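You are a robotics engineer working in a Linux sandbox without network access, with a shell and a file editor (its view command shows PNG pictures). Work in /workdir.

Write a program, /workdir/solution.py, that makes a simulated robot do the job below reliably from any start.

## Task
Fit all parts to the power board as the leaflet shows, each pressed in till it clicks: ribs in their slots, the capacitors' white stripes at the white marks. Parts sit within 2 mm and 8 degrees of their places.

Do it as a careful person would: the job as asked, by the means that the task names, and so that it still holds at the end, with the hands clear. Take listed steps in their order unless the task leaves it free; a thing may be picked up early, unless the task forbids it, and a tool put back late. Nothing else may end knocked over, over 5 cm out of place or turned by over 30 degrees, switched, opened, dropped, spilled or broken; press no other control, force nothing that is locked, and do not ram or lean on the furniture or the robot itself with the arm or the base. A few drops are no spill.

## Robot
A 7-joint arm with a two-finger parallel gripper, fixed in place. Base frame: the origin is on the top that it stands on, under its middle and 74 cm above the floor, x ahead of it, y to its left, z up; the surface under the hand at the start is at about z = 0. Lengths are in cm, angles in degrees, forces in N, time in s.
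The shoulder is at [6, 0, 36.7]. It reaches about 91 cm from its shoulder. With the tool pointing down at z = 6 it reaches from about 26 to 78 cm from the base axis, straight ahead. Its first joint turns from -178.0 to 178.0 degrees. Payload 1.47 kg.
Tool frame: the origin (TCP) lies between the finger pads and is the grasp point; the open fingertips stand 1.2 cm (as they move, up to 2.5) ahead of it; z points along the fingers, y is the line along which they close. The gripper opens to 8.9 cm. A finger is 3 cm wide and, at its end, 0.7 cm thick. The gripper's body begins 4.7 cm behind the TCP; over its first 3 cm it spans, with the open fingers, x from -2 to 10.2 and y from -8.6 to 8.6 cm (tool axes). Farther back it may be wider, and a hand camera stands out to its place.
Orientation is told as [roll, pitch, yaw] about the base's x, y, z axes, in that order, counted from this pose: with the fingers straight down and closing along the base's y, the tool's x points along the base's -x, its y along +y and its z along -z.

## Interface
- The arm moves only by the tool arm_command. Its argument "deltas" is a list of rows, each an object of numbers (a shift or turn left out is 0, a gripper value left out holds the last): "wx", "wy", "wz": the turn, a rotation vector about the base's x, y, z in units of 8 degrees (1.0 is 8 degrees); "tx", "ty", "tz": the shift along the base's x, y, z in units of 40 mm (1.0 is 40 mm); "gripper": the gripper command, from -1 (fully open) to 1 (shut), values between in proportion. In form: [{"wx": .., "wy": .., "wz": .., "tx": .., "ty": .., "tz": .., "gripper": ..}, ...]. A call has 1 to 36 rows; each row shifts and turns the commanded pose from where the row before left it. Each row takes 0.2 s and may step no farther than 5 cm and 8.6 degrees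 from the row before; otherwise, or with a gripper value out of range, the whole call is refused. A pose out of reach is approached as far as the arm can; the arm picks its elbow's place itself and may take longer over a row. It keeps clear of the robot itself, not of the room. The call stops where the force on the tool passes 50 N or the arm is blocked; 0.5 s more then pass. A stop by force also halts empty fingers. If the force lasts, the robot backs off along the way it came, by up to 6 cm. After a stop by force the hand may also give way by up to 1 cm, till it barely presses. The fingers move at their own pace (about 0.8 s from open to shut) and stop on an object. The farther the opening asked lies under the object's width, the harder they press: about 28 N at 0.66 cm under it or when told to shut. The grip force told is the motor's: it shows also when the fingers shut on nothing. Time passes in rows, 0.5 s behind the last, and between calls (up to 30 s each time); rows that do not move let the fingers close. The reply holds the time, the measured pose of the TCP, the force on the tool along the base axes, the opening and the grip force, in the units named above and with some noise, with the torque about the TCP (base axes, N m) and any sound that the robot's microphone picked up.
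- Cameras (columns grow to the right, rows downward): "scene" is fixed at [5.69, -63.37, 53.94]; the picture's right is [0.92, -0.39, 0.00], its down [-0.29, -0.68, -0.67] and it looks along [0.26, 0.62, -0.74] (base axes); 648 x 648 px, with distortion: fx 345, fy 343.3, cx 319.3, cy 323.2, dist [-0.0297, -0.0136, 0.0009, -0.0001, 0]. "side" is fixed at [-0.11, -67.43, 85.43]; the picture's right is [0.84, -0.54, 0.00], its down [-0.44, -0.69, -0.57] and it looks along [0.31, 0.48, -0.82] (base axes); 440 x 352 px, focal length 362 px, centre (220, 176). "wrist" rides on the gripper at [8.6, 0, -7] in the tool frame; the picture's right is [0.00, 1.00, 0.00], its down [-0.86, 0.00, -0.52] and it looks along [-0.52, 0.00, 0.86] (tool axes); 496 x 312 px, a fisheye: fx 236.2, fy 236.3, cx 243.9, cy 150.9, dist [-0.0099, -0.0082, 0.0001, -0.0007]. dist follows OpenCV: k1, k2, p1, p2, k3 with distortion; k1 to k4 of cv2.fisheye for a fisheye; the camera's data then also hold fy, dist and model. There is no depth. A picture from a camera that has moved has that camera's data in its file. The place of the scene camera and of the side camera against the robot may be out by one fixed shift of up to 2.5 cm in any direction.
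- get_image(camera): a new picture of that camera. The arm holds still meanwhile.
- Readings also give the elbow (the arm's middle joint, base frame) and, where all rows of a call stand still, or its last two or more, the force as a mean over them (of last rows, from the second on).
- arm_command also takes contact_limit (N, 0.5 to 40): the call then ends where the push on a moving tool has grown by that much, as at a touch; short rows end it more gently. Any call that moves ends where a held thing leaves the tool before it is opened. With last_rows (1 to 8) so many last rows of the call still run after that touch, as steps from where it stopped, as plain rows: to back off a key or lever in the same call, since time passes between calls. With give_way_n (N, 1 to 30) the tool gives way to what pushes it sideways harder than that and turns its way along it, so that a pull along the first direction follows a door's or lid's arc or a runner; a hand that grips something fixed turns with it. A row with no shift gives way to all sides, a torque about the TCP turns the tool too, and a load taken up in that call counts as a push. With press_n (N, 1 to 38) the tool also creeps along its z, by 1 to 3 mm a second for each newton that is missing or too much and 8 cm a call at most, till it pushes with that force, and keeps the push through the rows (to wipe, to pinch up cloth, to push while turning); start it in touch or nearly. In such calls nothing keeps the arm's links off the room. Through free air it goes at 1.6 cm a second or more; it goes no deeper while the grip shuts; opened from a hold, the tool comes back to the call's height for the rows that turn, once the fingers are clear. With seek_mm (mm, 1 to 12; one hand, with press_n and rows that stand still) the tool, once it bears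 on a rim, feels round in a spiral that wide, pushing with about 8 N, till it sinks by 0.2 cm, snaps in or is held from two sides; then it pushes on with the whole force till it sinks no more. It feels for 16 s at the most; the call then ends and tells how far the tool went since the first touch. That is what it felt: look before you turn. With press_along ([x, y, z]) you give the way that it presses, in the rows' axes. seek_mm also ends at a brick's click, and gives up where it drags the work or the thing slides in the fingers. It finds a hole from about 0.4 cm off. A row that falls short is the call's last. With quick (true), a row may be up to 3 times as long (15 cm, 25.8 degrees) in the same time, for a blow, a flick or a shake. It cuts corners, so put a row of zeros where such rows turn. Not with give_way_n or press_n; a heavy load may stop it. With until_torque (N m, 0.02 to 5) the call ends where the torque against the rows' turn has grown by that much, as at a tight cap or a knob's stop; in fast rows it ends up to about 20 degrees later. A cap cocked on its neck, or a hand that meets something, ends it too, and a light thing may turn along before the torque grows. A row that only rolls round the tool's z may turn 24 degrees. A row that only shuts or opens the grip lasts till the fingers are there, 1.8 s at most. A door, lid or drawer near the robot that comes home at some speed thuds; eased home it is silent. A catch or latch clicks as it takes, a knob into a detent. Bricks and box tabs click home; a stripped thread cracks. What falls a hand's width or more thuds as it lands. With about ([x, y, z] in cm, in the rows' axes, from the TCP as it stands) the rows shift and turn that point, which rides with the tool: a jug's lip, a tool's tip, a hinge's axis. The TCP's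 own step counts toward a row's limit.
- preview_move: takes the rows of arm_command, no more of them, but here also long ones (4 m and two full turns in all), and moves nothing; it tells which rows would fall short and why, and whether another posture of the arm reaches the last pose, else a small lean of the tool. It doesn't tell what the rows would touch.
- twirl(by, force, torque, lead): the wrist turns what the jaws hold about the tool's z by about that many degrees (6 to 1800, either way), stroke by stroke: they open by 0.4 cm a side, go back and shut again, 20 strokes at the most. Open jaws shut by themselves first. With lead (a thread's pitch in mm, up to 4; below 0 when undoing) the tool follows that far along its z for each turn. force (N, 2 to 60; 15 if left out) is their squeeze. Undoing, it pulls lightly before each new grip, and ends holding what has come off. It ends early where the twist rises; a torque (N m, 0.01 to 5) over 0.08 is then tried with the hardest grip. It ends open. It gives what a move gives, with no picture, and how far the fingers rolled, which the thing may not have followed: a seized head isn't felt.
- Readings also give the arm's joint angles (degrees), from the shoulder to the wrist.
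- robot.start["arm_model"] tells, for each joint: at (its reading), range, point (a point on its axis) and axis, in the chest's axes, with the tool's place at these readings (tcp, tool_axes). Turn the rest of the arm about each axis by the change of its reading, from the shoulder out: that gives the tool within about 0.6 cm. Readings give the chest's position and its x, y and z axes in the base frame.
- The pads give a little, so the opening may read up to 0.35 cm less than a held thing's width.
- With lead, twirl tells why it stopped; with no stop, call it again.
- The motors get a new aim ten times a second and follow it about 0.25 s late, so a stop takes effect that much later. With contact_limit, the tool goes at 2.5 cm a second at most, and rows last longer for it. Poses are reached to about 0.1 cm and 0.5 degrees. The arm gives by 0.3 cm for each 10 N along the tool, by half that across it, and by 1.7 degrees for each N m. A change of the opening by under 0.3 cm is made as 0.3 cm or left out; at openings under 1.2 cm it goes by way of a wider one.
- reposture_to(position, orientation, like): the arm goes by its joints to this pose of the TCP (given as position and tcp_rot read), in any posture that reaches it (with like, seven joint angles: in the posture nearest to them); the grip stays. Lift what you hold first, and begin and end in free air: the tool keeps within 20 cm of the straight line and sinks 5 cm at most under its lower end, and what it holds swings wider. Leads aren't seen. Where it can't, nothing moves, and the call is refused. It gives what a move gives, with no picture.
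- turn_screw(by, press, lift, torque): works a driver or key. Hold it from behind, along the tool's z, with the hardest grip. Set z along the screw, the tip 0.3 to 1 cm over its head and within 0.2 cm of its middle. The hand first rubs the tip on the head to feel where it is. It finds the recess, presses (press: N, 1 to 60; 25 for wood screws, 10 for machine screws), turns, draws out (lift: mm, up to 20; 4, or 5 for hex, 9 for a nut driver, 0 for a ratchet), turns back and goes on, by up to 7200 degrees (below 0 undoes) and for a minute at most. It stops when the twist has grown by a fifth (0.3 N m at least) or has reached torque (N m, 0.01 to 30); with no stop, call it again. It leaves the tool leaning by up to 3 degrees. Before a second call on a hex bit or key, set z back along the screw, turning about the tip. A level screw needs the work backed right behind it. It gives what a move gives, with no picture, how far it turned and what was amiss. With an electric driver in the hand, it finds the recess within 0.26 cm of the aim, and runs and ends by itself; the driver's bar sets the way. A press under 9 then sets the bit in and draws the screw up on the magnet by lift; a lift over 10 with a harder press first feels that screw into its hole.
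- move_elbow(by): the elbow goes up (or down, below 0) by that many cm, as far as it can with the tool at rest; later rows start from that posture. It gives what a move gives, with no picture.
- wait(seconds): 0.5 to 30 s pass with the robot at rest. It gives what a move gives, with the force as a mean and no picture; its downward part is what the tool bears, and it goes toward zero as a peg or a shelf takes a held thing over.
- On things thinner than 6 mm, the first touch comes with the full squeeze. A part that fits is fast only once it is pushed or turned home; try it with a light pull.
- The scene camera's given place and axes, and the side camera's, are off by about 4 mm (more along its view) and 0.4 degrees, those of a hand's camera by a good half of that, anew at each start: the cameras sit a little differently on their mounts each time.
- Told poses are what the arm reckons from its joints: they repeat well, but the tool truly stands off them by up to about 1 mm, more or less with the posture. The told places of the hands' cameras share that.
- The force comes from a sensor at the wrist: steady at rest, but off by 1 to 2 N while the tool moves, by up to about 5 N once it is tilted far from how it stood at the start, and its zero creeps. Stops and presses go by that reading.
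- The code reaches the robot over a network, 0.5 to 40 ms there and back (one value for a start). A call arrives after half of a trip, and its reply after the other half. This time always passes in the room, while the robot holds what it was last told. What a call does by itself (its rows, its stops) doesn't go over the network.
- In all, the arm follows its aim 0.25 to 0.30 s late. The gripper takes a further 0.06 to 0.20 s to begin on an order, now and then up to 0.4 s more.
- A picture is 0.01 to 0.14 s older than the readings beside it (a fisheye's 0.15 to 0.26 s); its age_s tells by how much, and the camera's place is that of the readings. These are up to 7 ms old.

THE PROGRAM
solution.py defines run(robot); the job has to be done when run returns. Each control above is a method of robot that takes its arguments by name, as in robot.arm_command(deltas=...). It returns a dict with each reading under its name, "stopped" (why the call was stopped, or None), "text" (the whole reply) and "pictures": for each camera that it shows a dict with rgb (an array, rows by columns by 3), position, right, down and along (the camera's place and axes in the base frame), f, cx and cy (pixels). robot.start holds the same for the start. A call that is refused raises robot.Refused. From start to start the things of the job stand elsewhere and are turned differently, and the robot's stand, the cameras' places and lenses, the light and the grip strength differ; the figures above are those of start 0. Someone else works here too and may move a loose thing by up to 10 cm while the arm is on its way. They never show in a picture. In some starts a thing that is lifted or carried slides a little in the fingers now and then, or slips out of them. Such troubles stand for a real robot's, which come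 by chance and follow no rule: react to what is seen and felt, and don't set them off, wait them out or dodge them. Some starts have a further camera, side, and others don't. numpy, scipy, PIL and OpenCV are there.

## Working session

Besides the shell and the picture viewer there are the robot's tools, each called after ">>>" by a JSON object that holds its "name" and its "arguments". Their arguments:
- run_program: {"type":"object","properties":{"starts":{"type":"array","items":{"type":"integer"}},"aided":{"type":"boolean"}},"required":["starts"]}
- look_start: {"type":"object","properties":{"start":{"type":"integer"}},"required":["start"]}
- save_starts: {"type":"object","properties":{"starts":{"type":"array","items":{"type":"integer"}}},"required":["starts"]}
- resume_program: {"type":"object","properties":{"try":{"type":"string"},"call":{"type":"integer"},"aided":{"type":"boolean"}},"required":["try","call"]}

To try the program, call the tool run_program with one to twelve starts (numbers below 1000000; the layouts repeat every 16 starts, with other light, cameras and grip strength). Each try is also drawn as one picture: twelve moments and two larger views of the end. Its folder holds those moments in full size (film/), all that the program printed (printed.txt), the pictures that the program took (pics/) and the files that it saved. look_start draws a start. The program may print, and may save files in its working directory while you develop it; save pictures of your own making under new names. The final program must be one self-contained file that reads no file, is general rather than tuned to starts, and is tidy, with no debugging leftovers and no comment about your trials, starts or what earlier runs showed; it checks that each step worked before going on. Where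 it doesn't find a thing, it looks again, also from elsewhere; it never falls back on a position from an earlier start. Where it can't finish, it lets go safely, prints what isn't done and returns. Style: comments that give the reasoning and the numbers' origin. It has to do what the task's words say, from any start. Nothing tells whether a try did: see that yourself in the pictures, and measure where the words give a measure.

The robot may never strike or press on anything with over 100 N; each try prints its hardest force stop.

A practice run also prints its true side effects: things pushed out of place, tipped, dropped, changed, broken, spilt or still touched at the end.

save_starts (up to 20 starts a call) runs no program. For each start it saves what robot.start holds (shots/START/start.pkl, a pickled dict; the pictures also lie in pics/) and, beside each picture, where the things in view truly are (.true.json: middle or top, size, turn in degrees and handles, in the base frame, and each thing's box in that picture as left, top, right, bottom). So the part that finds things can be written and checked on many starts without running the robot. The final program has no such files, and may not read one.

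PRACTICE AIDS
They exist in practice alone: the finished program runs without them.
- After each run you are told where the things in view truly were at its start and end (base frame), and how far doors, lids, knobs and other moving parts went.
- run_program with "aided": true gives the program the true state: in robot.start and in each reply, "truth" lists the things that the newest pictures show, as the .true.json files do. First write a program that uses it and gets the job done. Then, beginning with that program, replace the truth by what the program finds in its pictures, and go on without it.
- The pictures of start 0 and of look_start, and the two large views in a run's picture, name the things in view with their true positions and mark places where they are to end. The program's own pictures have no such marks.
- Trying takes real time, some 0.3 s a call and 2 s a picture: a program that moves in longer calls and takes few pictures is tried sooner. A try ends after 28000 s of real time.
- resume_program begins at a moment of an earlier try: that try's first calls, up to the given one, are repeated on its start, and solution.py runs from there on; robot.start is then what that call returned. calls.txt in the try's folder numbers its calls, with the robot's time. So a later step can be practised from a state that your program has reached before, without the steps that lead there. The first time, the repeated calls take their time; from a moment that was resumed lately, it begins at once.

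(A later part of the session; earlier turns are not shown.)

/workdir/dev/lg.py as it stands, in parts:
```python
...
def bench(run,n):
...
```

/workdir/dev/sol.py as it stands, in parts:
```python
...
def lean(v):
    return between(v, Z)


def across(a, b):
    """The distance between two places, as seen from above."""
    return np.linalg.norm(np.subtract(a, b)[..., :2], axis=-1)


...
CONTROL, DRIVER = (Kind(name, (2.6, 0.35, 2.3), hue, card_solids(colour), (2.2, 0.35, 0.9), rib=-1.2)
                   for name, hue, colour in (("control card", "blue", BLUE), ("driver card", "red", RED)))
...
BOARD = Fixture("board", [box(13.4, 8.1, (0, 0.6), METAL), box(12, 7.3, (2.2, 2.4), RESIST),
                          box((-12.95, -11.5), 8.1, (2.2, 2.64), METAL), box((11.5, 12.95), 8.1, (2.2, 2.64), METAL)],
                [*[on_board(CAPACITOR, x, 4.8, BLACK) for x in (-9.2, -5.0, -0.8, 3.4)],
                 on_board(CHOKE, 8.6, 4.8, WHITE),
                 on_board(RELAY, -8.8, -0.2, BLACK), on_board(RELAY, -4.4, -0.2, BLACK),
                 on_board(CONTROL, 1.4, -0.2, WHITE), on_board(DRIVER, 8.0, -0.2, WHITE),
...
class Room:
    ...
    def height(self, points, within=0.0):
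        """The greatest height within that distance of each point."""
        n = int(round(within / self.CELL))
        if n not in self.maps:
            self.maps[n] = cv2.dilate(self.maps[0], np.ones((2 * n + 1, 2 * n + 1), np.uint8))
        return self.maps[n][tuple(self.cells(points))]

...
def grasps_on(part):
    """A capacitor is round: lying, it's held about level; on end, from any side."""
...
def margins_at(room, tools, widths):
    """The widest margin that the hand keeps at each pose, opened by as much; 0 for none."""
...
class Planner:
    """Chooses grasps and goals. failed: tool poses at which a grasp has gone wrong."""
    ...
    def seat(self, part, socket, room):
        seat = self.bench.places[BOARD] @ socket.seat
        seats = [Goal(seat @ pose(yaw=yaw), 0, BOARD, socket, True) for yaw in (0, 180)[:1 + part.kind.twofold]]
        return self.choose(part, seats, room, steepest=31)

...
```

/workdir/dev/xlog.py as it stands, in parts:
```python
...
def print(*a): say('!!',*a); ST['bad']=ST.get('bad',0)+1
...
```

```bash
cd /workdir/dev; cat src/40_find.py src/45_parts.py; cat xlog.py xa.py lg.py
```

```text
# ------------------------------------------------------------------ finding fixtures

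PLAN_CELL, PLAN_SPAN = 0.5, 100
PLAN = np.stack(np.meshgrid(*[np.arange(-PLAN_SPAN, PLAN_SPAN, PLAN_CELL)] * 2, [0.0], indexing="ij"), -1)[:, :, 0]


def plan_view(views, height):
    """The plane at a height as the views show it from above, and where any shows it."""
    points = PLAN + height * Z
    total, weights = 0, 1e-30
    for view in views:
        uv = view.project(points).astype(np.float32)
        seen = view.sample(view.open_sight(), points, False)
        away = view.T[:3, 3] - points
        weight = seen * (unit(away)[..., 2] * view.focal[0] / np.linalg.norm(away, axis=-1)) ** 8
        total = total + weight[..., None] * cv2.remap(blur(view.image, 0.8), uv, None, cv2.INTER_LINEAR)
        weights = weights + weight
    seen = weights > 1e-6
    plan = (total / weights[..., None]).astype(np.float32)
    plan[~seen] = plan[seen].mean(0)
    return plan, seen


def table_gain(views, board):
    """The factors that bring the table's colour, the commonest round the board, to TABLE."""
    plan, seen = plan_view(views, 0)
    x, y, _ = np.moveaxis(carry(inverse(board), PLAN), -1, 0)
    colours = plan[seen & (np.abs(x) < 40) & (y > -25) & (y < 10) & ((np.abs(x) > 15) | (y < -10))]
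    colour = np.median(colours, 0)
    for within in (0.2, 0.1, 0.06):
        ratio = np.log((colours + 1) / colour)
        alike = (np.ptp(ratio, axis=1) < within) & (np.abs(ratio.mean(1)) < 0.4)     # in light or shade
        colour = np.median(colours[alike], 0) if alike.any() else colour
    return views[0].gain * TABLE / colour


def top_view(model, radius):
    """A model's colours from above, on the table, and where it or a rim round it lies."""
    n = int(radius / PLAN_CELL)
    x, y = np.mgrid[-3 * n - 1:3 * n + 2, -3 * n - 1:3 * n + 2] * PLAN_CELL / 3
    drop, colours = np.full(x.shape, np.inf), np.tile(np.float32(TABLE), x.shape + (1,))
    for solid in model.solids:
        t, _ = solid.hit((x, y, 100.0), np.float32(-Z).reshape(3, 1, 1))
        colours[t < drop], drop = solid.colour, np.minimum(t, drop)
    return cv2.resize(colours, (2 * n + 1,) * 2, interpolation=cv2.INTER_AREA), grow(np.isfinite(drop)[1::3, 1::3], 3)


def best_places(model, plan, allowed, count):
    """The poses at which the model's top view is most like the plan view, with their likeness."""
    colours, region = top_view(model, 19)
    n, (i, j) = len(region) // 2, np.nonzero(allowed)
    window = np.s_[max(i.min() - n, 0):i.max() + n, max(j.min() - n, 0):j.max() + n]
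    pattern, image = shade_and_hue(colours), shade_and_hue(plan[window])
    image = np.clip(image, pattern.min((0, 1)), pattern.max((0, 1)))    # or bright parts would rule
    pattern, found = (pattern - pattern[region].mean(0)) * region[..., None], []
    for yaw in range(0, 360, 4):
        spin = cv2.getRotationMatrix2D((n, n), yaw, 1)
        turned, mask = (cv2.warpAffine(np.float32(a), spin, region.shape) for a in (pattern, region))
        cross = sum(cv2.filter2D(image[..., c], -1, turned[..., c]) for c in range(3))
        spread = cv2.filter2D(np.sum(image ** 2, -1), -1, mask)
        spread -= np.sum(cv2.filter2D(image, -1, mask) ** 2, -1) / mask.sum()
        # A faint likeness counts for less: the picture should vary about as much as the pattern.
        likeness = 2 * cross / (spread + np.sum(turned ** 2)) * allowed[window]
        at = np.unravel_index(likeness.argmax(), likeness.shape)
        found.append((likeness[at], pose(PLAN[window][at], yaw=yaw)))
    places = []
    for likeness, T in sorted(found, key=lambda f: -f[0]):
        if all(apart(T, other)[0] > 6 or apart(T, other)[1] > 40 for _, other in places):
            places.append((likeness, T))
    return places[:count]


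def shade_and_hue(image):
    """Fine detail of brightness, and colour: what glare and shade change least."""
    r, g, b = np.moveaxis(np.log(image + 20), -1, 0)
    return np.dstack([g - 0.8 * blur(g, 4), 2 * (g - r), 2 * (b - g)])


FLAT = belief([100, 100, 0.02, 0.05, 0.05, 1000])       # what stands on the table


def fit_fixture(fixture, views, T, others=(), rounds=8):
    """Align a fixture; gives its fit and how well the details agree (a correlation)."""
    matches = [Match(view, fixture, T, others, step=1 + (apart(view.T, T)[0] < 28), slack=1) for view in views]
    fit = align(matches, T, np.linspace(1, 0, rounds), (T, FLAT), edges_only=True)
    a, b = np.hstack([m.details(fit.T, 2.3 if fixture is BOARD else 0.6) for m in matches])
    return fit, a @ b / np.sqrt((a @ a + 1) * (b @ b + 1))


def find_fixture(fixture, views, allowed, others=()):
    """Where the views show a fixture best: its pose, likeness and agreement."""
    plan, seen = plan_view(views, fixture.sockets[0].floor[2, 3] + 0.4)
    found = [(None, 0, 0)]
    for likeness, T in best_places(fixture, plan, allowed & seen, 3) if np.any(allowed & seen) else ():
        nearest = sorted((v for v in views if v.inside(v.project(T[:3, 3]))), key=lambda v: apart(v.T, T)[0])
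        for way in (T, T @ pose(yaw=180)):
            fit, agreement = fit_fixture(fixture, nearest[:2] or views, way, others)
            found.append((levelled(fit.T), likeness, agreement))
    return max(found, key=lambda f: f[1] + f[2])


# A leaflet is an A3 card that leans back by 27 degrees on a fold. Its origin is the middle
# of its lower edge, with y to the back.
LEAFLET_FACE = pose(rotation=turn(X, 63.2))
LEAFLET = [box(21, (0, 29.7), (-0.3, 0), WHITE).placed(LEAFLET_FACE), box(21, (13, 19.3), (0, 26.5), WHITE)]


def find_leaflets(views, board):
    """The leaflets behind the board: white margins, with the table before and beside them."""
    along, up = np.linspace(-20, 20, 11), (1.5, 4, 6.5)
    inner = [(x, 0.9, 0) for x in along] + [(x, y, 0) for x in (-20.2, 20.2) for y in up]
    outer = [(x, -0.9, 0) for x in along] + [(x, y, 0) for x in (-21.9, 21.9) for y in up]
    points = carry(LEAFLET_FACE, inner + outer)
    whites = []
    for view in views:
        r, g, b = np.moveaxis(view.image, -1, 0)
        white = blur(np.clip((r - 155) / 25, 0, 1) * (r > 0.92 * b) * (r < 1.3 * b), 1.0)
        whites.append(np.where(view.open_sight(), white, np.nan))

    def scores(places):
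        poses = np.tile(board, (len(places), 1, 1))
        poses[:, :3, 3] = carry(board, places * [1, 1, 0])
        poses[:, :3, :3] = board[:3, :3] @ turns(Z, places[:, 2])
        placed, total, count = carry_all(poses, points), 0, 0.5
        for view, white in zip(views, whites):
            contrast = np.subtract(*np.split(view.sample(white, placed), 2, axis=1))
            total, count = total + np.nan_to_num(contrast), count + np.isfinite(contrast)
        return poses, np.mean(total / count, 1)

    def grid(*ranges):
        return np.stack(np.meshgrid(*ranges), -1).reshape(-1, 3)

    places = grid(np.arange(-14, 85, 2.0), np.arange(6, 28, 1.0), np.arange(-24, 25, 4.0))
    rough, found = scores(places)[1], []
    for _ in range(2):
        poses, fine = scores(places[rough.argmax()] + grid(*np.outer((4, 1.2, 4), np.linspace(-1, 1, 11))))
        found.append((poses[fine.argmax()], fine.max()))
        rough[np.abs(places[:, 0] - places[rough.argmax(), 0]) < 42] = -1
    return found


# --------------------------------------------------------------------- finding parts

class Blob:
    """Something of a part's colour that hasn't been made out."""

    def __init__(self, hue, place, strength):
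        self.hue, self.place, self.strength = hue, place, strength
        self.solid = tube(*place[:2], (0, max(place[2] + 2, 3)), 2.4, GREY)
        self.real = strength > (0.2 if hue == "black" else 0.08)        # shadows pass for a weak black


class Part:
    """A part. sure: what it is and which way round are beyond doubt. studied: it's known well
    enough to be taken. doubted: how often a last look hasn't borne that out. socket: the
    one that it has been pressed into."""

    def __init__(self, kind, T, sure):
        self.kind, self.T, self.sure = kind, T, sure
        self.studied, self.doubted, self.socket = False, 0, None


def sightings(views, known, unreadable, centre, radius):
    """Blobs, strongest first: where the views agree on a colour that no known solid explains.

    unreadable(hue) gives the solids before which that colour means nothing.
    """
    cell, model = 0.4 if radius < 20 else 0.6, Model(known)
    span = np.arange(-radius, radius, cell)
    points = centre * [1, 1, 0] + np.stack(np.meshgrid(span, span, np.arange(0.4, 6.8, cell), indexing="ij"), -1)
    votes, counts = np.zeros((2, len(HUES)) + points.shape[:3], np.float32)
    for view in views:
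        whole, image = Patch(view), blur(view.image, 0.7)
        depth, faces = whole.render(model, np.eye(4))
        pixel = view.sample(np.arange(depth.size).reshape(depth.shape), points, 0)
        seen = view.open_sight().ravel()[pixel] & (np.linalg.norm(points - whole.origin, axis=-1) < depth.ravel()[pixel])
        per_cm = view.focal[0] / max(whole.origin[2], 12)
        for n, hue in enumerate(HUES):
            explained = hue_mask(model.colours, hue)[faces] & (faces >= 0) | np.isfinite(whole.depth_of(unreadable(hue)))
            explained = grow(explained, 1 + 0.25 * per_cm)
            coloured = hue_mask(image, hue) & ~explained
            coloured = ~grow(~grow(coloured, 0.5 * per_cm), 0.5 * per_cm)       # over ribs, lids and sheen
            telling = seen & ~explained.ravel()[pixel]
            votes[n] += telling & coloured.ravel()[pixel]
            counts[n] += telling
    blobs = []
    for hue, share in zip(HUES, votes / (counts + 0.4)):
        filled = ndimage.gaussian_filter(share ** 3, 0.7 / cell, mode="constant")
        peaks = (filled == ndimage.maximum_filter(filled, int(3 / cell))) & (filled > 0.04)
        blobs += [Blob(hue, place, strength) for place, strength in zip(points[peaks], filled[peaks])]
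    return sorted(blobs, key=lambda blob: -blob.strength)


def watching(views, model, T, others, cell, slack=0.3, way=Match):
    """Matches for the views that show the pose T, in cells of about that size (cm)."""
    views = [view for view in views if view.inside(view.project(T[:3, 3]), 8)]
    steps = [max(1, round(cell * view.focal[0] / apart(view.T, T)[0])) for view in views]
    return [way(view, model, T, others, step, 1 + (step > 1 or cell < 0.06), slack) for view, step in zip(views, steps)]


def alike(kind, A, B):
    """Whether two poses come to the same. A lying capacitor may roll as it likes, and
    which end of a terminal block is its top is settled by screws_seen."""
    if kind is CAPACITOR and lean(A[:3, 2]) > 45:
        return A[:3, 2] @ B[:3, 2] > 0.85
    same = [pose()] + [pose(yaw=180)] * kind.twofold + [END_OVER_END] * (kind in (SHORT, LONG))
    return min(apart(A, B @ other)[1] for other in same) < 30


END_OVER_END = pose(rotation=turn(Y, 180))


def screws_seen(views, kind, T, others):
    """Above 0 where T has a terminal block's screws at the right end, below 0 if at the other.

    The least green fifth of an end is 0.2 as green as the rest with screws, 0.85 without.
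    """
    strip = np.stack(np.meshgrid(np.linspace(-1, 1, 15) * (kind.half[0] - 0.25), np.linspace(-0.3, 0.3, 5), 1.5), -1)
    evidence = 0
    for view in views:
        facing = unit(view.T[:3, 3] - T[:3, 3]) @ T[:3, 2]
        points = carry(T, strip.reshape(-1, 3) * np.sign(facing))
        front = view.sample(Patch(view).depth_of(others + view.hand), points, 0)
        if abs(facing) > 0.35 and np.all(front > np.linalg.norm(points - view.T[:3, 3], axis=1) - 0.3):
            r, g, b = np.moveaxis(blur(view.image, 0.5), -1, 0)
            least, most = np.percentile(view.sample((2 * g - r - b) / (r + g + b + 20), points), (20, 85))
            if most > 0.25:
                evidence += np.sign(facing) * (abs(facing) - 0.25) * (0.58 - max(least, 0) / most)
    return evidence


RESTING = [turn(Z, yaw) @ face for yaw in range(0, 360, 30)
           for face in (turn(X, 0), turn(X, 90), turn(X, -90), turn(X, 180), turn(Y, 90), turn(Y, -90))]
FITS = 0.48     # a part in its true pose has a share of 0.1 to 0.45, in a false one mostly over 0.55


def improve(guesses, matches, softens):
    """Align each guess (kind, pose); gives the distinct results as (kind, fit), best first."""
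    fits, distinct = [], []
    for kind, T in guesses:
        for match in matches:
            match.model = kind
        fits.append((kind, align(matches, T, softens)))
    for kind, fit in sorted(fits, key=lambda f: f[1].left):
        if not any(kind is other and alike(kind, fit.T, kept.T) for other, kept in distinct):
            distinct.append((kind, fit))
    return distinct


def leading(fits, count):
    return [(kind, fit.T) for kind, fit in fits[:count]]


def rough_guesses(views, kinds, place, others, way):
    """The likeliest kinds and poses near a place, from every way that they could rest."""
    anything = Kind("part", (2.7, 2.7, 2.3), kinds[0].hue, [tube(0, 0, (-2.3, 2.3), 2.7, GREY)], (0, 0, 0))
    matches = watching(views, anything, pose(place), others, 0.25, 0.5, way)
    guesses = [(kind, pose((*place[:2], max(place[2], np.abs(R[2]) @ kind.half)), R)) for kind in kinds for R in RESTING]
    fits = improve(guesses, matches, (2, 1, 0.5))
    return leading(improve(leading(fits, 14), matches, np.repeat((1, 0.5, 0), 3)), 3)


def recognise(views, kinds, guesses, others):
    """The first guess has the outline right, but the part may be any way round within it.
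    Gives the part that explains the views best and its share, or 1 if it can't be real."""
    kind, T = guesses[0]
    spins = [turn(Z, yaw) @ turn(X, flip) for yaw in range(0, 360, 20) for flip in (0, 180)]
    guesses = guesses + [(other, T @ pose(rotation=R)) for other in kinds if np.abs(other.half - kind.half).max() < 0.6
                         for R in (spins if other is CAPACITOR else QUARTER_TURNS)
                         if abs(np.abs(R[2]) @ other.half - kind.half[2]) < 0.7]
    matches = [m for way in (Match, Outline) for m in watching(views, kind, T, others, 0.14, 0.6, way)]
    fits = improve(leading(improve(guesses, matches, (0.5, 0)), 4), matches, (0.5, 0, 0, 0, 0))
    kind, T = leading(fits, 1)[0]
    sure = len(fits) == 1 or fits[1][1].left > fits[0][1].left + 0.4
    if kind in (SHORT, LONG):
        screws = screws_seen(views, kind, T, others)
        T, sure = T if screws > 0 else T @ END_OVER_END, sure and abs(screws) > 0.07
    fit = align(watching(views, kind, T, others, 0.07), T, (0.5, 0, 0, 0))
    # A deep shadow or another black thing can pass for a relay, but never fits as sharply.
    real = -0.5 < fit.T[2, 3] < 8.5 and (fit.edges > 0.72 and fit.share < 0.38 if kind is RELAY else fit.edges > 0.3)
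    return Part(kind, fit.T, sure and fit.share < FITS and fit.shown > 4), fit.share if real else 1


def steadied(kind, T, floor):
    """The pose made exactly level, if it's within a fit's error of resting flat on the floor
    (a lying choke or card never does), else None."""
    k = np.abs(T[2, :3]).argmax()
    up, height = T[:3, k] * np.sign(T[2, k]), kind.half[k]
    if kind is CAPACITOR and k < 2:
        up = unit(Z - T[2, 2] * T[:3, 2])
    if lean(up) > 5 or abs(T[2, 3] - floor - height) > 0.3 or k < 2 and kind in (CHOKE, CONTROL, DRIVER):
        return None
    return nudged(T, np.r_[0, 0, floor + height - T[2, 3], np.cross(up, Z)])


UNTURNED = belief([0.5, 0.5, 0.5, 0.05, 0.05, 0.05])
CLOSING_IN = (2, 1, 1, 0.5, 0, 0, 0)


def weighed(view, believed, seen, spread):
    """The shift from a believed place, whose covariance is spread, that one picture warrants;
    and how far the two lie apart across the line of sight. Along that line a picture tells next
    to nothing: a part that looks 3 % small seems 0.4 cm further off."""
    sight, shift = unit(believed - view.T[:3, 3]), seen - believed
    noise = 0.08 ** 2 * np.eye(3) + 0.8 ** 2 * np.outer(sight, sight)
    return spread @ np.linalg.solve(spread + noise, shift), np.linalg.norm(np.cross(sight, shift))
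import pickle, time, traceback, sys, builtins
np.set_printoptions(suppress=True,precision=2,linewidth=250)
LOG=[]; ST={'reply':{},'job':None,'truth':[],'t0':time.time(),'f':None}
def desc(T): return '%s%s'%(np.round(T[:3,3],2),np.round(Rotation.from_matrix(T[:3,:3]).as_euler('xyz',degrees=True),1))
def say(*a): builtins.print('%4.0f'%ST['reply'].get('time_s',0),*a,file=ST['f'],flush=True)
def print(*a): say('!!',*a); ST['bad']=ST.get('bad',0)+1
_note=Arm.note
def note(self,reply):
    ST['reply']={k:v for k,v in reply.items() if k not in('pictures','truth')}; _note(self,reply)
    h=[l for l in reply['text'].splitlines() if l.startswith('heard')]
    if h and ST['f']: say('   ',h[0])
Arm.note=note
def state():
    j=ST['job']; b=j.bench; h=j.hand
    return dict(places={f.name:T for f,T in b.places.items()},parts=[(p.kind.name,p.T.copy(),p.sure,p.socket and BOARD.sockets.index(p.socket)) for p in b.parts],
      blobs=[(x.hue,x.place,x.strength,x.real) for x in b.blobs],held=h.part and h.part.kind.name,hold=h.hold,mount=b.eye.mount,gain=b.eye.gain,leaflets=[s.T for s in b.leaflets],wall=b.wall and b.wall[0].T,tool=j.arm.tool,joints=j.arm.joints)
def _logged(self):
    o=self.arm.robot.get_image(camera="wrist"); p=o["pictures"]["wrist"]; ST['truth']=o.get('truth',[])
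    names=[f.name for f in traceback.extract_stack()[-8:-1] if f.name!='g']
    q=dict(p); q['rgb']=cv2.imencode('.png',p['rgb'])[1]
    LOG.append(('/'.join(names),q,ST['reply'],ST['truth'],state()))
    view=View(p,self.mount,self.gain); w=self.arm.width
    view.hand=moved(finger_solids(w,w)+bulk_solids(w)[:5],self.arm.tool); view.n=len(LOG)-1
    return view
Eye.snap=_logged
def terr(kind,T,axes=np.eye(3)):
    c=[t for t in ST['truth'] if t['name']==kind.name]
    if not c: return ''
    tr=min(c,key=lambda t:np.linalg.norm(T[:3,3]-t['centre'])); mid=carry(T,(0,.1*(kind.rib is not None),0))
    ya=(heading(T[:3,0])-tr['yaw']+180)%360-180
    if kind.twofold: ya=(ya+90)%180-90
    return 'ERR%s tilt %.0f/%d yaw %.0f'%((mid-tr['centre'])@axes,lean(T[:3,2]),tr['tilt'],ya)
def wrap(cls,name,before=None,after=None):
    f=getattr(cls,name)
    def g(self,*a,**k):
        s=before(self,*a,**k) if before else None
        r=f(self,*a,**k)
        if after: after(self,r,s,*a,**k)
        return r
    setattr(cls,name,g)
def dm(m):
    t0,t1=m.part.T@m.G,m.goal.T@m.G
    return '%s at %s cost %.1f w %.1f mg %.2f lean %.0f->%.0f %s %s'%(m.part.kind.name,m.part.T[:3,3].round(0),m.cost,m.width,m.margin,lean(-t0[:3,2]),lean(-t1[:3,2]),m.goal.fixture.name[-10:] if m.goal.fixture else 'table%s'%m.goal.T[:2,3].round(0),'FINAL' if m.goal.final else 'up' if m.goal.T[2,2]>.9 else 'lying')
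wrap(Hand,'grasp',lambda s,m:say('TAKE',dm(m)),lambda s,r,b,m:say('  took w %.2f grip %.0f'%(s.arm.width,s.arm.grip)))
wrap(Hand,'last_look',None,lambda s,r,b,p:say('  hover #%d moved %s'%(len(LOG)-1,r),terr(p.kind,shifted(p.T,r))))
def _ch(s,r,b,v):
    f,t,aside=r
    say('  hold #%d sh %.2f e %.2f aside %.2f tip %.0f gain %.2f d %s'%(v.n,f.share,f.edges,aside,apart(t.T,s.arm.tool@b)[1],t.left/max(f.left,1e-6),(offset(s.hold,b)*[1,1,1,57,57,57])[[0,2,4]]),terr(s.part.kind,s.arm.tool@s.hold))
wrap(Hand,'check_hold',lambda s,v:s.hold,_ch)
def _cs(s,r,b,v,g): say('  socket d %s e %.2f'%(r[0][:2,3]-g.T[:2,3],r[1].edges))
wrap(Hand,'check_socket',None,_cs)
def off():
    h=ST['job'].hand; a=h.arm
    return 'f %s off %s'%((a.force-a.zero).round(0),(a.tool@h.hold)[:3,3]-ST['T'][:3,3] if h.part else a.tool[:3,3])
def _ap(s,r,b,g): ST['T']=r; say('  touch',off(),(s.arm.stopped or 'no stop')[:40])
wrap(Hand,'approach',None,_ap)
def _pr(s,r,b,force,**k):
    if k: say('  seek',k['seek_mm'],off(),(r or 'None')[17:75])
wrap(Arm,'press',None,_pr)
_fo=Arm.follow
def follow(self,*a,**k):
    r=_fo(self,*a,**k)
    if ST.get('bear') is not None: ST['bear'].append((self.force-self.zero,self.tool))
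    return r
Arm.follow=follow
def _b0(s,*a): ST['bear']=[]; return s.tool
def _b1(s,r,b,force,low):
    tr,ST['bear']=ST['bear'],None
    say('  bear','' if ST['job'].hand.part else 'TIP',' '.join('%.0f@%.2f'%(f[2],T[2,3]-low) for f,T in tr),'side N %.0f drift %.2f rot %.1f'%(max(np.hypot(*f[:2]) for f,T in tr),max(across(T[:3,3],b[:3,3]) for f,T in tr),max(apart(T,b)[1] for f,T in tr)))
wrap(Arm,'bear_down',_b0,_b1)
wrap(Hand,'let_go',lambda s:s.part and say('  let go at',(s.arm.tool@s.hold)[:3,3],'f',s.arm.force.round(0)))
def _ex(s,r,b,place):
    say('EXAMINE',np.round(place),'#%d-%d'%(b,len(LOG)-1),' | '.join('%s%s %s'%(p.kind.name[:5],'' if p.sure else '?',terr(p.kind,p.T)) for p in s.loose() if across(p.T[:3,3],place)<3),[(x.hue[:3],round(float(x.strength),2)) for x in s.blobs if x.real and across(x.place,place)<8])
wrap(Bench,'examine',lambda s,p:len(LOG),_ex)
wrap(Bench,'read_stripe',None,lambda s,r,b,p:say('  stripe #%d turned %.1f'%(len(LOG)-1,apart(r,p.T)[1]),terr(p.kind,r)))
def _sv(s,r,b): say('SURVEY #%d'%len(LOG),'mount',desc(s.eye.mount),[desc(T) for T in s.places.values()],'leaf',[desc(x.T) for x in s.leaflets[1::2]],[p.kind.name[:3]+'?'*(not p.sure) for p in s.loose()],'real %.0f'%(time.time()-ST['t0']))
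wrap(Bench,'survey',None,_sv); wrap(Bench,'search',None,_sv)
def _fill(s,r,b,so):
    if len(LOG)>900 or ST['reply']['time_s']>4000: raise RuntimeError('too long')
wrap(Job,'examine',None,_fill)
def run(robot):
    ST['f']=open('log.txt','w'); ST['job']=j=Job(robot); ST['t0']=time.time()
    try: j.run()
    except BaseException: say(traceback.format_exc()[-1500:]); builtins.print('CRASH')
    finally:
        m='END fitted %d troubles %d sim %.0f real %.0f'%(sum(bool(p.socket) for p in j.bench.parts),ST.get('bad',0),ST['reply']['time_s'],time.time()-ST['t0']); say(m); builtins.print(m)
        pickle.dump(LOG,open('log.pkl','wb')); pickle.dump((j.bench.bare,j.bench.table),open('table.pkl','wb'))
# experiment: one capacitor inserted 10 deg off (twist test), then cards and two fuses; cards pressed by fingertip
_rs=Bench.read_stripe
def rs(self,p):
    T=_rs(self,p)
    return T if p.socket else T@pose(yaw=10)
Bench.read_stripe=rs
_bd=Arm.bear_down
def bd(self,force,low):
    h=ST['job'].hand
    if h.part and h.part.kind in(CONTROL,FUSE_20): return
    _bd(self,force,low)
Arm.bear_down=bd
def jrun(self):
    self.bench.survey()
    for n in (0,7,8,9,10):
        part=self.fill(BOARD.sockets[n])
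        if part and part.kind is CAPACITOR: self.align_stripe(part)
    self.bench.eye.look_at(carry(self.bench.places[BOARD],(0,0,3)),self.bench.room(),distances=(24,28))
    for p in self.bench.parts:
        if p.socket: say('FINAL',p.kind.name,terr(p.kind,self.bench.places[BOARD]@p.socket.seat))
Job.run=jrun
from t_util import *
from fake import Fake
KN={k.name:k for k in KINDS}
_c={}
def L(run):
    if run not in _c: _c[run]=pickle.load(open('/workdir/runs/%s/log.pkl'%run,'rb'))
    return _c[run]
def view(run,n,mount=None):
    tag,p,reply,truth,st=L(run)[n]; p=dict(p); p['rgb']=cv2.imdecode(p['rgb'],1)
    v=View(p,st['mount'] if mount is None else mount,st['gain']); w=reply['gripper_width']
    v.hand=moved(finger_solids(w,w)+bulk_solids(w)[:5],st['tool']); v.tag,v.truth,v.st,v.reply,v.n=tag,truth,st,reply,n
    return v
_r=None
def bench(run,n):
    st=L(run)[n][4]; r=Fake(0,st['joints']); a=Arm(r); e=Eye(a); b=Bench(a,e); e.gain,e.mount=st['gain'],st['mount']
    a.tool=a.aim=st['tool']; a.width=L(run)[n][2]['gripper_width']
    b.places={f:st['places'][f.name] for f in(BOARD,RING_BLOCK,CARD_BLOCK) if f.name in st['places']}
    b.leaflets=[Solid(T,s.half,s.colour) for T,s in zip(st['leaflets'],LEAFLET*2)]; b.wall=[Solid(st['wall'],(110,4,45),WHITE)] if len(st['wall']) else []
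    for name,T,sure,so in st['parts']:
        p=Part(KN[name],T,sure); p.socket=None if so is None else BOARD.sockets[so]; b.parts.append(p)
    for h,pl,s,real in st['blobs']:
        x=Blob(h,pl,s); x.real=real; b.blobs.append(x)
    try: b.bare,b.table=pickle.load(open('/workdir/runs/%s/table.pkl'%run,'rb'))
    except Exception: pass
    return b
def near(v,kind,T):
    c=[t for t in v.truth if t['name']==kind.name]
    return min(c,key=lambda t:np.linalg.norm(T[:3,3]-t['centre'])) if c else None
def mid(kind,T): return carry(T,(0,.1*(kind.rib is not None),0))
def trueT(v,kind,T):
    "T with the true centre (and true yaw if upright)"
    t=near(v,kind,T); R=T[:3,:3]
    if t['tilt']<=1:
        y=t['yaw']
        if kind.twofold and abs((heading(T[:3,0])-y+180)%360-180)>90: y+=180
        R=turn(Z,y)
    return pose(np.array(t['centre'])-R@(0,.1*(kind.rib is not None),0),R)
def crop(v,c,r=60,sc=3):
    u,w=v.project(c).astype(int); im=cv2.copyMakeBorder(v.image.clip(0,255).astype(np.uint8),r,r,r,r,0)[max(w,0):max(w,0)+2*r,max(u,0):max(u,0)+2*r,::-1]
    return cv2.resize(im,None,fx=sc,fy=sc,interpolation=cv2.INTER_CUBIC)
def M(ims,cols=2,sc=1): mont(ims,'/workdir/v/m.png',cols,sc)
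```

```bash
cd /workdir/runs; cut -c1-190 014_start12/log.txt | head -90
```

```text
  80 SURVEY #15 mount [ 0.04  0.25 -0.1 ][0.3 0.  0. ] ['[38.97 34.05 -0.  ][-0.  -0.  -0.2]', '[15.16 32.79 -0.  ][0.  0.  0.1]', '[61.83 25.94 -0.  ][0.  0.  3.9]'] leaf ['[45.79 61.87 13.
 110   stripe #18 turned 0.8 ERR[-0.08 -0.01  0.03] tilt 0/0 yaw 1
 110 EXAMINE [14. 30.  3.] #15-18 capac ERR[-0.08 -0.01  0.03] tilt 0/0 yaw 11 []
 110 TAKE capacitor at [14. 30.  3.] cost 2.6 w 2.9 mg 0.60 lean 0->0 board FINAL
 118   hover #19 moved [-0.03 -0.02  0.  ] ERR[-0.11 -0.03  0.03] tilt 0/0 yaw 11
 122   took w 3.01 grip 28
 135   hold #20 sh 0.34 e 0.82 aside 0.08 tip 2 gain 1.01 d [-0.   -0.03 -0.  ] ERR[-0.13 -0.02  0.05] tilt 0/1 yaw 11
 135   socket d [ 0.01 -0.01] e 0.44
 139   touch f [0. 0. 0.] off [0.02 0.09 1.05] stopped in row 8: the force on the tool 
 156   seek 3 f [-2. -1.  8.] off [-0.11 -0.07  0.49] 
 161   hold #21 sh 0.35 e 0.77 aside 0.10 tip 2 gain 0.98 d [0.   0.03 0.  ] ERR[-0.12 -0.05  0.04] tilt 0/0 yaw 11
 161   socket d [0.   0.01] e 0.44
 167   touch f [0. 1. 0.] off [0.   0.03 1.02] stopped in row 8: the force on the tool 
 184   seek 5 f [-1.  1.  8.] off [-0.09  0.01  0.47] 
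 189   hold #22 sh 0.36 e 0.78 aside 0.10 tip 1 gain 1.01 d [-0.01 -0.06 -0.  ] ERR[-0.15  0.02  0.04] tilt 0/1 yaw 11
 189   socket d [-0.01 -0.  ] e 0.44
 194   touch f [-0.  0. -0.] off [-0.01  0.1   1.08] stopped in row 8: the force on the tool 
 211   seek 7 f [-1.  1.  8.] off [-0.14 -0.03  0.51] 
 214 !! capacitor: it doesn't go down there
 222   hold #23 sh 0.40 e 0.49 aside 0.22 tip 2 gain 0.98 d [-0.03 -0.08  0.  ] ERR[-0.18  0.02  0.19] tilt 1/1 yaw 11
 226   touch f [-0.  0.  1.] off [ 0.   -0.03  0.1 ] stopped in row 5: the force on the tool 
 226   let go at [13.99 30.14  3.53] f [0. 0. 0.]
 253   stripe #27 turned 0.4 ERR[-0.05 -0.04  0.01] tilt 0/0 yaw 1
 253 EXAMINE [14. 30.  3.] #24-27 capac ERR[-0.05 -0.04  0.01] tilt 0/0 yaw 11 []
 253 TAKE capacitor at [14. 30.  3.] cost 2.6 w 2.9 mg 0.60 lean 0->0 board FINAL
 260   hover #28 moved [-0.04  0.01  0.  ] ERR[-0.09 -0.03  0.01] tilt 0/0 yaw 11
 264   took w 3.01 grip 28
 278   hold #29 sh 0.32 e 0.78 aside 0.13 tip 0 gain 1.00 d [-0.02 -0.1  -0.  ] ERR[ 0.02 -0.03  0.12] tilt 0/1 yaw 11
 278   socket d [-0.01 -0.03] e 0.62
 282   touch f [0. 1. 0.] off [0.02 0.05 1.15] stopped in row 7: the force on the tool 
 293   seek 3 f [-0.  0.  8.] off [0.03 0.16 0.58]  it sank and bears again, or is held from two sides; the c
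 298     heard: snap
 299   bear  8@0.73 16@0.73 22@0.67 18@0.24 1@0.24 side N 3 drift 0.07 rot 0.8
 299   let go at [29.83 38.99  4.98] f [0. 0. 0.]
 306   stripe #30 turned 8.4 ERR[-0.01 -0.11 -0.01] tilt 0/2 yaw 1
 306 TAKE capacitor at [30. 39.  5.] cost 1.0 w 2.9 mg 0.60 lean 0->0 board FINAL
 313   hover #31 moved [ 0.    0.04 -0.  ] ERR[-0.01 -0.07 -0.01] tilt 0/2 yaw 1
 318   took w 3.01 grip 28
 320   let go at [29.82 38.92  4.89] f [0. 0. 0.]
 328   stripe #32 turned 0.8 ERR[-0.01 -0.11 -0.01] tilt 0/2 yaw 1
 328 TAKE control card at [65. 32.  3.] cost 1.1 w 0.2 mg 0.60 lean 0->0 board FINAL
 336   hover #33 moved [ 0.08  0.01 -0.  ] ERR[ 0.06 -0.05 -0.07] tilt 0/0 yaw 0
 340   took w 0.21 grip 24
 346   hold #34 sh 0.46 e 0.79 aside 0.05 tip 12 gain 0.86 d [-0.01  0.03  0.  ] ERR[ 0.01  0.06 -0.15] tilt 0/0 yaw -0
 346   socket d [0.   0.03] e 0.61
 350   touch f [ 1.  1. -1.] off [0.06 0.01 0.49] stopped in row 8: the force on the tool 
 355     heard: snap
 355   seek 3 f [-1. -1.  8.] off [ 0.08  0.03 -0.11]  it sank and bears again, or is held from two sides; the c
 355   let go at [40.45 33.9   4.59] f [-0. -1.  7.]
 357 TAKE driver card at [58. 32.  3.] cost 1.1 w 0.2 mg 0.60 lean 0->0 board FINAL
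 361   hover #35 moved [0.05 0.01 0.  ] ERR[ 0.02 -0.09 -0.05] tilt 0/0 yaw -0
 365   took w 0.21 grip 24
 369   hold #36 sh 0.44 e 0.77 aside 0.46 tip 3 gain 0.94 d [-0.08 -0.53 -0.  ] ERR[-0.05 -0.01  0.53] tilt 0/0 yaw -0
 369   socket d [0.06 0.06] e 0.66
 370   hold #37 sh 0.45 e 0.69 aside 0.22 tip 4 gain 0.95 d [-0.04 -0.23  0.  ] ERR[-0.13  0.01  0.75] tilt 0/0 yaw -0
 370   socket d [0.06 0.05] e 0.66
 376   touch f [-3.  1. -1.] off [-0.1   0.04  1.16] stopped in row 4: the force on the tool 
 378     heard: snap
 378   seek 3 f [-4. -1.  7.] off [-0.1   0.05  0.82]  it sank and bears again, or is held from two sides; the c
 378   let go at [46.94 33.91  5.52] f [-4. -1.  7.]
 381 TAKE yellow fuse at [65. 28.  3.] cost 1.2 w 0.8 mg 0.60 lean 0->0 board FINAL
 386   hover #38 moved [-0.01  0.04  0.  ] ERR[-0.03  0.01 -0.05] tilt 0/2 yaw 0
 390   took w 0.80 grip 27
 398   hold #39 sh 0.29 e 0.81 aside 0.12 tip 6 gain 0.75 d [-0.01 -0.13  0.  ] ERR[0.02 0.08 0.1 ] tilt 0/1 yaw -0
 398   socket d [0.04 0.01] e 0.57
 402   touch f [-0.  1. -1.] off [-0.01  0.05  1.36] stopped in row 9: the force on the tool 
 404   seek 3 f [-2. -1.  7.] off [0.01 0.06 0.55]  it sank and bears again, or is held from two sides; the c
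 404   let go at [34.61 30.94  4.65] f [-2. -1.  7.]
 416     heard: snap
 416   bear TIP 8@0.83 15@0.79 13@0.40 1@0.42 side N 1 drift 0.11 rot 0.6
 418 TAKE orange fuse at [59. 24.  3.] cost 1.3 w 0.8 mg 0.60 lean 0->0 board FINAL
 425   hover #40 moved [ 0.02  0.05 -0.  ] ERR[-0.03  0.05 -0.06] tilt 0/2 yaw 1
 429   took w 0.80 grip 27
 435   hold #41 sh 0.31 e 0.75 aside 0.08 tip 5 gain 0.76 d [-0.01 -0.07  0.  ] ERR[-0.05  0.07  0.06] tilt 0/1 yaw -0
 435   socket d [ 0.03 -0.  ] e 0.61
 439   touch f [-2.  2. -0.] off [-0.04  0.03  1.41] stopped in row 9: the force on the tool 
 442   seek 3 f [-3.  0.  7.] off [-0.03  0.06  0.5 ]  it sank and bears again, or is held from two sides; the c
 446     heard: snap
 447   bear  9@0.64 16@0.60 16@0.28 0@0.28 side N 2 drift 0.07 rot 0.8
 447   let go at [29.74 30.93  4.23] f [0. 0. 0.]
 452 FINAL capacitor ERR[-0.01 -0.11 -0.01] tilt 0/2 yaw 2
 452 FINAL control card ERR[-0.03 -0.05 -0.  ] tilt 0/0 yaw -0
 452 FINAL driver card ERR[-0.03 -0.08 -0.1 ] tilt 0/0 yaw -0
 452 FINAL yellow fuse ERR[-0.04 -0.03 -0.  ] tilt 0/0 yaw -0
 452 FINAL orange fuse ERR[-0.04 -0.01 -0.1 ] tilt 0/1 yaw -0
 452 END fitted 5 troubles 1 sim 452 real 480
```

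```bash
cd /workdir/runs; cut -c1-190 014_start3/log.txt | head -75; grep -n '!!' 014_start3/log.txt | cut -c1-200
```

```text
  85 SURVEY #15 mount [0.12 0.08 0.36][-0.4 -0.1  0.1] ['[34.11 41.05  0.  ][  0.1  -0.1 -90.2]', '[21.38 62.01 -0.  ][  0.    0.  -64.3]', '[25.64 17.   -0.  ][  0.    0.  -90.5]'] leaf ['[
 107   stripe #18 turned 2.7 ERR[0.1  0.06 0.03] tilt 0/0 yaw -1
 107 EXAMINE [20. 66.  3.] #15-18 capac ERR[0.1  0.06 0.03] tilt 0/0 yaw 9 []
 107 TAKE capacitor at [20. 66.  3.] cost 0.9 w 2.9 mg 0.60 lean 0->0 board FINAL
 114   hover #19 moved [-0.01 -0.02  0.  ] ERR[0.09 0.04 0.03] tilt 0/0 yaw 9
 119   took w 2.95 grip 28
 126   hold #20 sh 0.39 e 0.69 aside 0.11 tip 1 gain 0.99 d [-0.02 -0.07  0.  ] ERR[0.07 0.02 0.09] tilt 0/0 yaw 9
 126   socket d [ 0.18 -0.08] e 0.42
 130   touch f [0. 0. 1.] off [0.06 0.07 1.15] stopped in row 8: the force on the tool 
 139   seek 3 f [-1.  1.  8.] off [-0.16  0.06  0.6 ]  it sank and bears again, or is held from two sides; the c
 146     heard: snap
 147   bear  6@0.75 11@0.74 17@0.74 22@0.73 26@0.67 23@0.20 1@0.20 side N 4 drift 0.06 rot 0.6
 147   let go at [38.91 50.2   4.94] f [-0.  0.  0.]
 156   stripe #21 turned 9.4 ERR[ 0.04  0.05 -0.01] tilt 0/2 yaw -1
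 156 TAKE capacitor at [39. 50.  5.] cost 0.8 w 2.9 mg 0.60 lean 0->0 board FINAL
 162   hover #22 moved [ 0.01 -0.1   0.  ] ERR[ 0.04 -0.06 -0.01] tilt 0/2 yaw -1
 166   took w 3.00 grip 28
 168   let go at [38.94 50.24  4.89] f [-1.  4.  0.]
 176   stripe #23 turned 1.0 ERR[ 0.04  0.05 -0.01] tilt 0/1 yaw -0
 176 TAKE control card at [32. 14.  3.] cost 2.8 w 0.2 mg 0.60 lean 0->0 board FINAL
 184   hover #24 moved [ 0.02  0.1  -0.  ] ERR[ 0.07  0.2  -0.03] tilt 0/0 yaw 0
 188   took w 0.20 grip 24
 190 !! control card: it doesn't come up freely
 190   let go at [31.95 13.88  5.51] f [-0.  0.  0.]
 208 EXAMINE [32. 14.  2.] #25-27 contr ERR[-0.01  0.01 -0.03] tilt 0/0 yaw 0 []
 208 TAKE control card at [32. 14.  3.] cost 3.0 w 0.2 mg 0.60 lean 0->0 board FINAL
 215   hover #28 moved [-0.02 -0.09 -0.  ] ERR[-0.03 -0.09 -0.03] tilt 0/0 yaw 0
 219   took w 0.20 grip 24
 232   hold #29 sh 0.51 e 0.71 aside 0.32 tip 2 gain 1.00 d [-0.05 -0.37 -0.  ] ERR[-0.02 -0.01  0.35] tilt 0/0 yaw -0
 232   socket d [-0.09 -0.04] e 0.59
 233   hold #30 sh 0.48 e 0.74 aside 0.19 tip 1 gain 1.03 d [ 0.02  0.23 -0.  ] ERR[-0.03  0.01  0.11] tilt 0/0 yaw -0
 233   socket d [-0.06  0.05] e 0.58
 236   touch f [0. 0. 0.] off [ 0.02 -0.1   0.96] stopped in row 5: the force on the tool 
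 239     heard: snap
 239   seek 3 f [-1. -2.  7.] off [ 0.04 -0.08  0.14]  it sank and bears again, or is held from two sides; the c
 239   let go at [33.88 39.63  4.84] f [-1. -2.  7.]
 242 TAKE driver card at [32. 20.  3.] cost 6.0 w 0.2 mg 0.60 lean 15->15 table[12. 46.] up
 249   hover #31 moved [ 0. -0.  0.] ERR[ 0.08  0.   -0.03] tilt 0/0 yaw -0
 253   took w 0.20 grip 24
 260   hold #32 sh 0.20 e 0.92 aside 0.10 tip 0 gain 1.00 d [0.01 0.05 0.  ] ERR[-0.02 -0.04 -0.08] tilt 0/0 yaw 0
 264   touch f [0. 0. 0.] off [ 0.02  0.03 -0.1 ] stopped in row 7: the force on the tool 
 264   let go at [12.02 45.53  2.2 ] f [0. 0. 0.]
 267 TAKE driver card at [12. 46.  2.] cost 5.1 w 5.1 mg 0.60 lean 0->0 table[12. 46.] up
 272   hover #33 moved [ 0.03  0.   -0.  ] ERR[0.03 0.   0.  ] tilt 0/0 yaw 0
 277   took w 5.21 grip 28
 282   hold #34 sh 0.17 e 0.83 aside 0.09 tip 2 gain 1.00 d [-0.01 -0.    0.  ] ERR[-0.    0.01  0.05] tilt 0/0 yaw 0
 286   touch f [ 0. -0.  1.] off [-0.    0.02  0.03] stopped in row 6: the force on the tool 
 286   let go at [12.   45.52  2.33] f [-0. -0.  0.]
 288 TAKE driver card at [12. 46.  2.] cost 5.1 w 5.1 mg 0.60 lean 0->0 table[12. 46.] up
 290   hover #35 moved [ 0.05  0.02 -0.  ] ERR[0.05 0.02 0.  ] tilt 0/0 yaw 0
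 295   took w 5.21 grip 27
 298   hold #36 sh 0.18 e 0.84 aside 0.07 tip 5 gain 0.97 d [-0.    0.02  0.  ] ERR[-0.    0.08  0.03] tilt 0/0 yaw 0
 302   touch f [-0.  0.  0.] off [-0.02  0.03 -0.01] stopped in row 6: the force on the tool 
 302   let go at [11.98 45.53  2.29] f [-0. -0.  0.]
 305 TAKE driver card at [12. 46.  2.] cost 5.1 w 5.1 mg 0.60 lean 0->0 table[12. 46.] up
 306   hover #37 moved [ 0.08 -0.01  0.  ] ERR[ 0.08 -0.01  0.  ] tilt 0/0 yaw 0
 312   took w 5.21 grip 28
 315   hold #38 sh 0.22 e 0.79 aside 0.10 tip 2 gain 0.98 d [-0.    0.02  0.  ] ERR[ 0.01 -0.01 -0.04] tilt 0/0 yaw -0
 319   touch f [ 0. -0.  0.] off [ 0.01 -0.04 -0.04] stopped in row 6: the force on the tool 
 319   let go at [12.01 45.46  2.26] f [-0. -0.  0.]
 322 TAKE driver card at [12. 46.  2.] cost 5.1 w 5.1 mg 0.60 lean 0->0 table[12. 46.] up
 324   hover #39 moved [ 0.06 -0.   -0.  ] ERR[ 0.06 -0.    0.  ] tilt 0/0 yaw 0
 329   took w 5.21 grip 28
 332   hold #40 sh 0.20 e 0.82 aside 0.08 tip 3 gain 0.99 d [-0.    0.04  0.  ] ERR[ 0.03  0.08 -0.02] tilt 0/0 yaw 0
 335   touch f [-0.  0.  0.] off [ 0.05 -0.   -0.01] stopped in row 6: the force on the tool 
 335   let go at [12.05 45.5   2.29] f [-0. -0.  0.]
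 338 TAKE driver card at [12. 46.  2.] cost 5.1 w 5.1 mg 0.60 lean 0->0 table[12. 46.] up
 340   hover #41 moved [ 0.12  0.02 -0.  ] ERR[0.02 0.02 0.  ] tilt 0/0 yaw 0
 345   took w 5.21 grip 28
 348   hold #42 sh 0.19 e 0.82 aside 0.08 tip 2 gain 0.99 d [-0.    0.03  0.  ] ERR[-0.   -0.   -0.08] tilt 0/0 yaw -0
 352   touch f [-0.  0.  0.] off [-0.01  0.01 -0.03] stopped in row 6: the force on the tool 
 352   let go at [11.99 45.51  2.27] f [-0.  0.  0.]
 354 TAKE driver card at [12. 46.  2.] cost 5.1 w 5.1 mg 0.60 lean 0->0 table[12. 46.] up
 356   hover #43 moved [ 0.08  0.03 -0.  ] ERR[0.08 0.03 0.  ] tilt 0/0 yaw 0
 361   took w 5.21 grip 28
23: 190 !! control card: it doesn't come up freely
```

```bash
cd /workdir/runs; grep -c hold 014_start3/log.txt; grep hold 014_start3/log.txt | cut -c1-130 | tail -12; tail -5 014_start3/log.txt | cut -c1-200; grep -n -i "leaves\|left the\|slip" 014_start3/calls.txt | head; sed -n '/18[6-9]\.\|19[01]\./p' 014_start3/calls.txt | cut -c1-220 | head -12
```

```text
18
 315   hold #38 sh 0.22 e 0.79 aside 0.10 tip 2 gain 0.98 d [-0.    0.02  0.  ] ERR[ 0.01 -0.01 -0.04] tilt 0/0 yaw -0
 332   hold #40 sh 0.20 e 0.82 aside 0.08 tip 3 gain 0.99 d [-0.    0.04  0.  ] ERR[ 0.03  0.08 -0.02] tilt 0/0 yaw 0
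 348   hold #42 sh 0.19 e 0.82 aside 0.08 tip 2 gain 0.99 d [-0.    0.03  0.  ] ERR[-0.   -0.   -0.08] tilt 0/0 yaw -0
 364   hold #44 sh 0.19 e 0.82 aside 0.10 tip 2 gain 1.00 d [-0.01 -0.01  0.  ] ERR[-0.03  0.07  0.  ] tilt 0/0 yaw 0
 381   hold #46 sh 0.21 e 0.80 aside 0.09 tip 7 gain 1.00 d [-0.01  0.01 -0.  ] ERR[-0.02  0.02  0.02] tilt 0/0 yaw -0
 397   hold #48 sh 0.20 e 0.83 aside 0.11 tip 2 gain 0.99 d [-0.01  0.01 -0.  ] ERR[ 0.03  0.03 -0.03] tilt 0/0 yaw -0
 414   hold #50 sh 0.19 e 0.81 aside 0.11 tip 2 gain 1.00 d [-0.01 -0.04  0.  ] ERR[ 0.02  0.08 -0.01] tilt 0/0 yaw 0
 430   hold #52 sh 0.18 e 0.83 aside 0.08 tip 4 gain 0.98 d [-0.01 -0.02 -0.  ] ERR[-0.05  0.11  0.01] tilt 0/0 yaw -0
 448   hold #54 sh 0.20 e 0.83 aside 0.07 tip 2 gain 0.99 d [-0.    0.03 -0.  ] ERR[ 0.   -0.01  0.  ] tilt 0/0 yaw -0
 475   hold #56 sh 0.39 e 0.69 aside 0.09 tip 9 gain 0.90 d [0.01 0.02 0.  ] ERR[-0.    0.18 -0.04] tilt 0/1 yaw -0
 515   hold #58 sh 0.52 e 0.77 aside 0.43 tip 3 gain 0.96 d [0.08 0.47 0.  ] ERR[-0.03 -0.35 -0.02] tilt 0/3 yaw -0
 517   hold #59 sh 0.40 e 0.78 aside 0.13 tip 4 gain 0.92 d [ 0.01  0.14 -0.  ] ERR[ 0.04 -0.31 -0.18] tilt 0/3 yaw -0
 537 FINAL capacitor ERR[ 0.04  0.05 -0.01] tilt 0/1 yaw 1
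 537 FINAL control card ERR[-0.    0.06  0.  ] tilt 0/1 yaw -0
 537 FINAL yellow fuse ERR[ 0.02  0.07 -0.01] tilt 0/1 yaw 1
 537 FINAL orange fuse ERR[ 0.04  0.07 -0.02] tilt 0/2 yaw -0
 537 END fitted 4 troubles 1 sim 537 real 543
103 187.2 s arm_command
104 188.4 s arm_command
105 190.3 s arm_command
106 191.5 s arm_command
```

```bash
cd /workdir/dev; cat > t46.py <<'E'
from lg import *
for run,n in (('014_start3',31),('014_start6',46)):
    b=bench(run,n); p=Planner(b); so=BOARD.sockets[8]
    part=[x for x in b.parts if x.kind is DRIVER][0]
    room=b.room(without=[part]); seat=b.places[BOARD]@so.seat
    print(run,seat[:3,3],[(x.hue,x.place.round(1),round(float(x.strength),2)) for x in b.blobs if x.real and across(x.place,seat[:3,3])<15])
    G,w,c=grasps_on(part); t=seat@G; ok=lean(-t[:,:3,2])<31
    print(ok.sum(),(margins_at(room,t[ok],w[ok])>0).sum(), room.height(seat[:3,3],1.0))
E
python3 t46.py
```

```text
014_start3 [33.875 33.063  4.717] [('green', array([23.8, 28.1,  6. ]), 0.18), ('green', array([21.5, 37.3,  1. ]), 0.65), ('black', array([34.1, 30.7,  5.8]), 0.22)]
966 0 7.799988
014_start6 [ 27.97  -33.824   4.714] [('green', array([ 26.4, -32.7,   5.2]), 0.11), ('green', array([ 28.8, -34.5,   5.8]), 0.09)]
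966 0 7.799988
```

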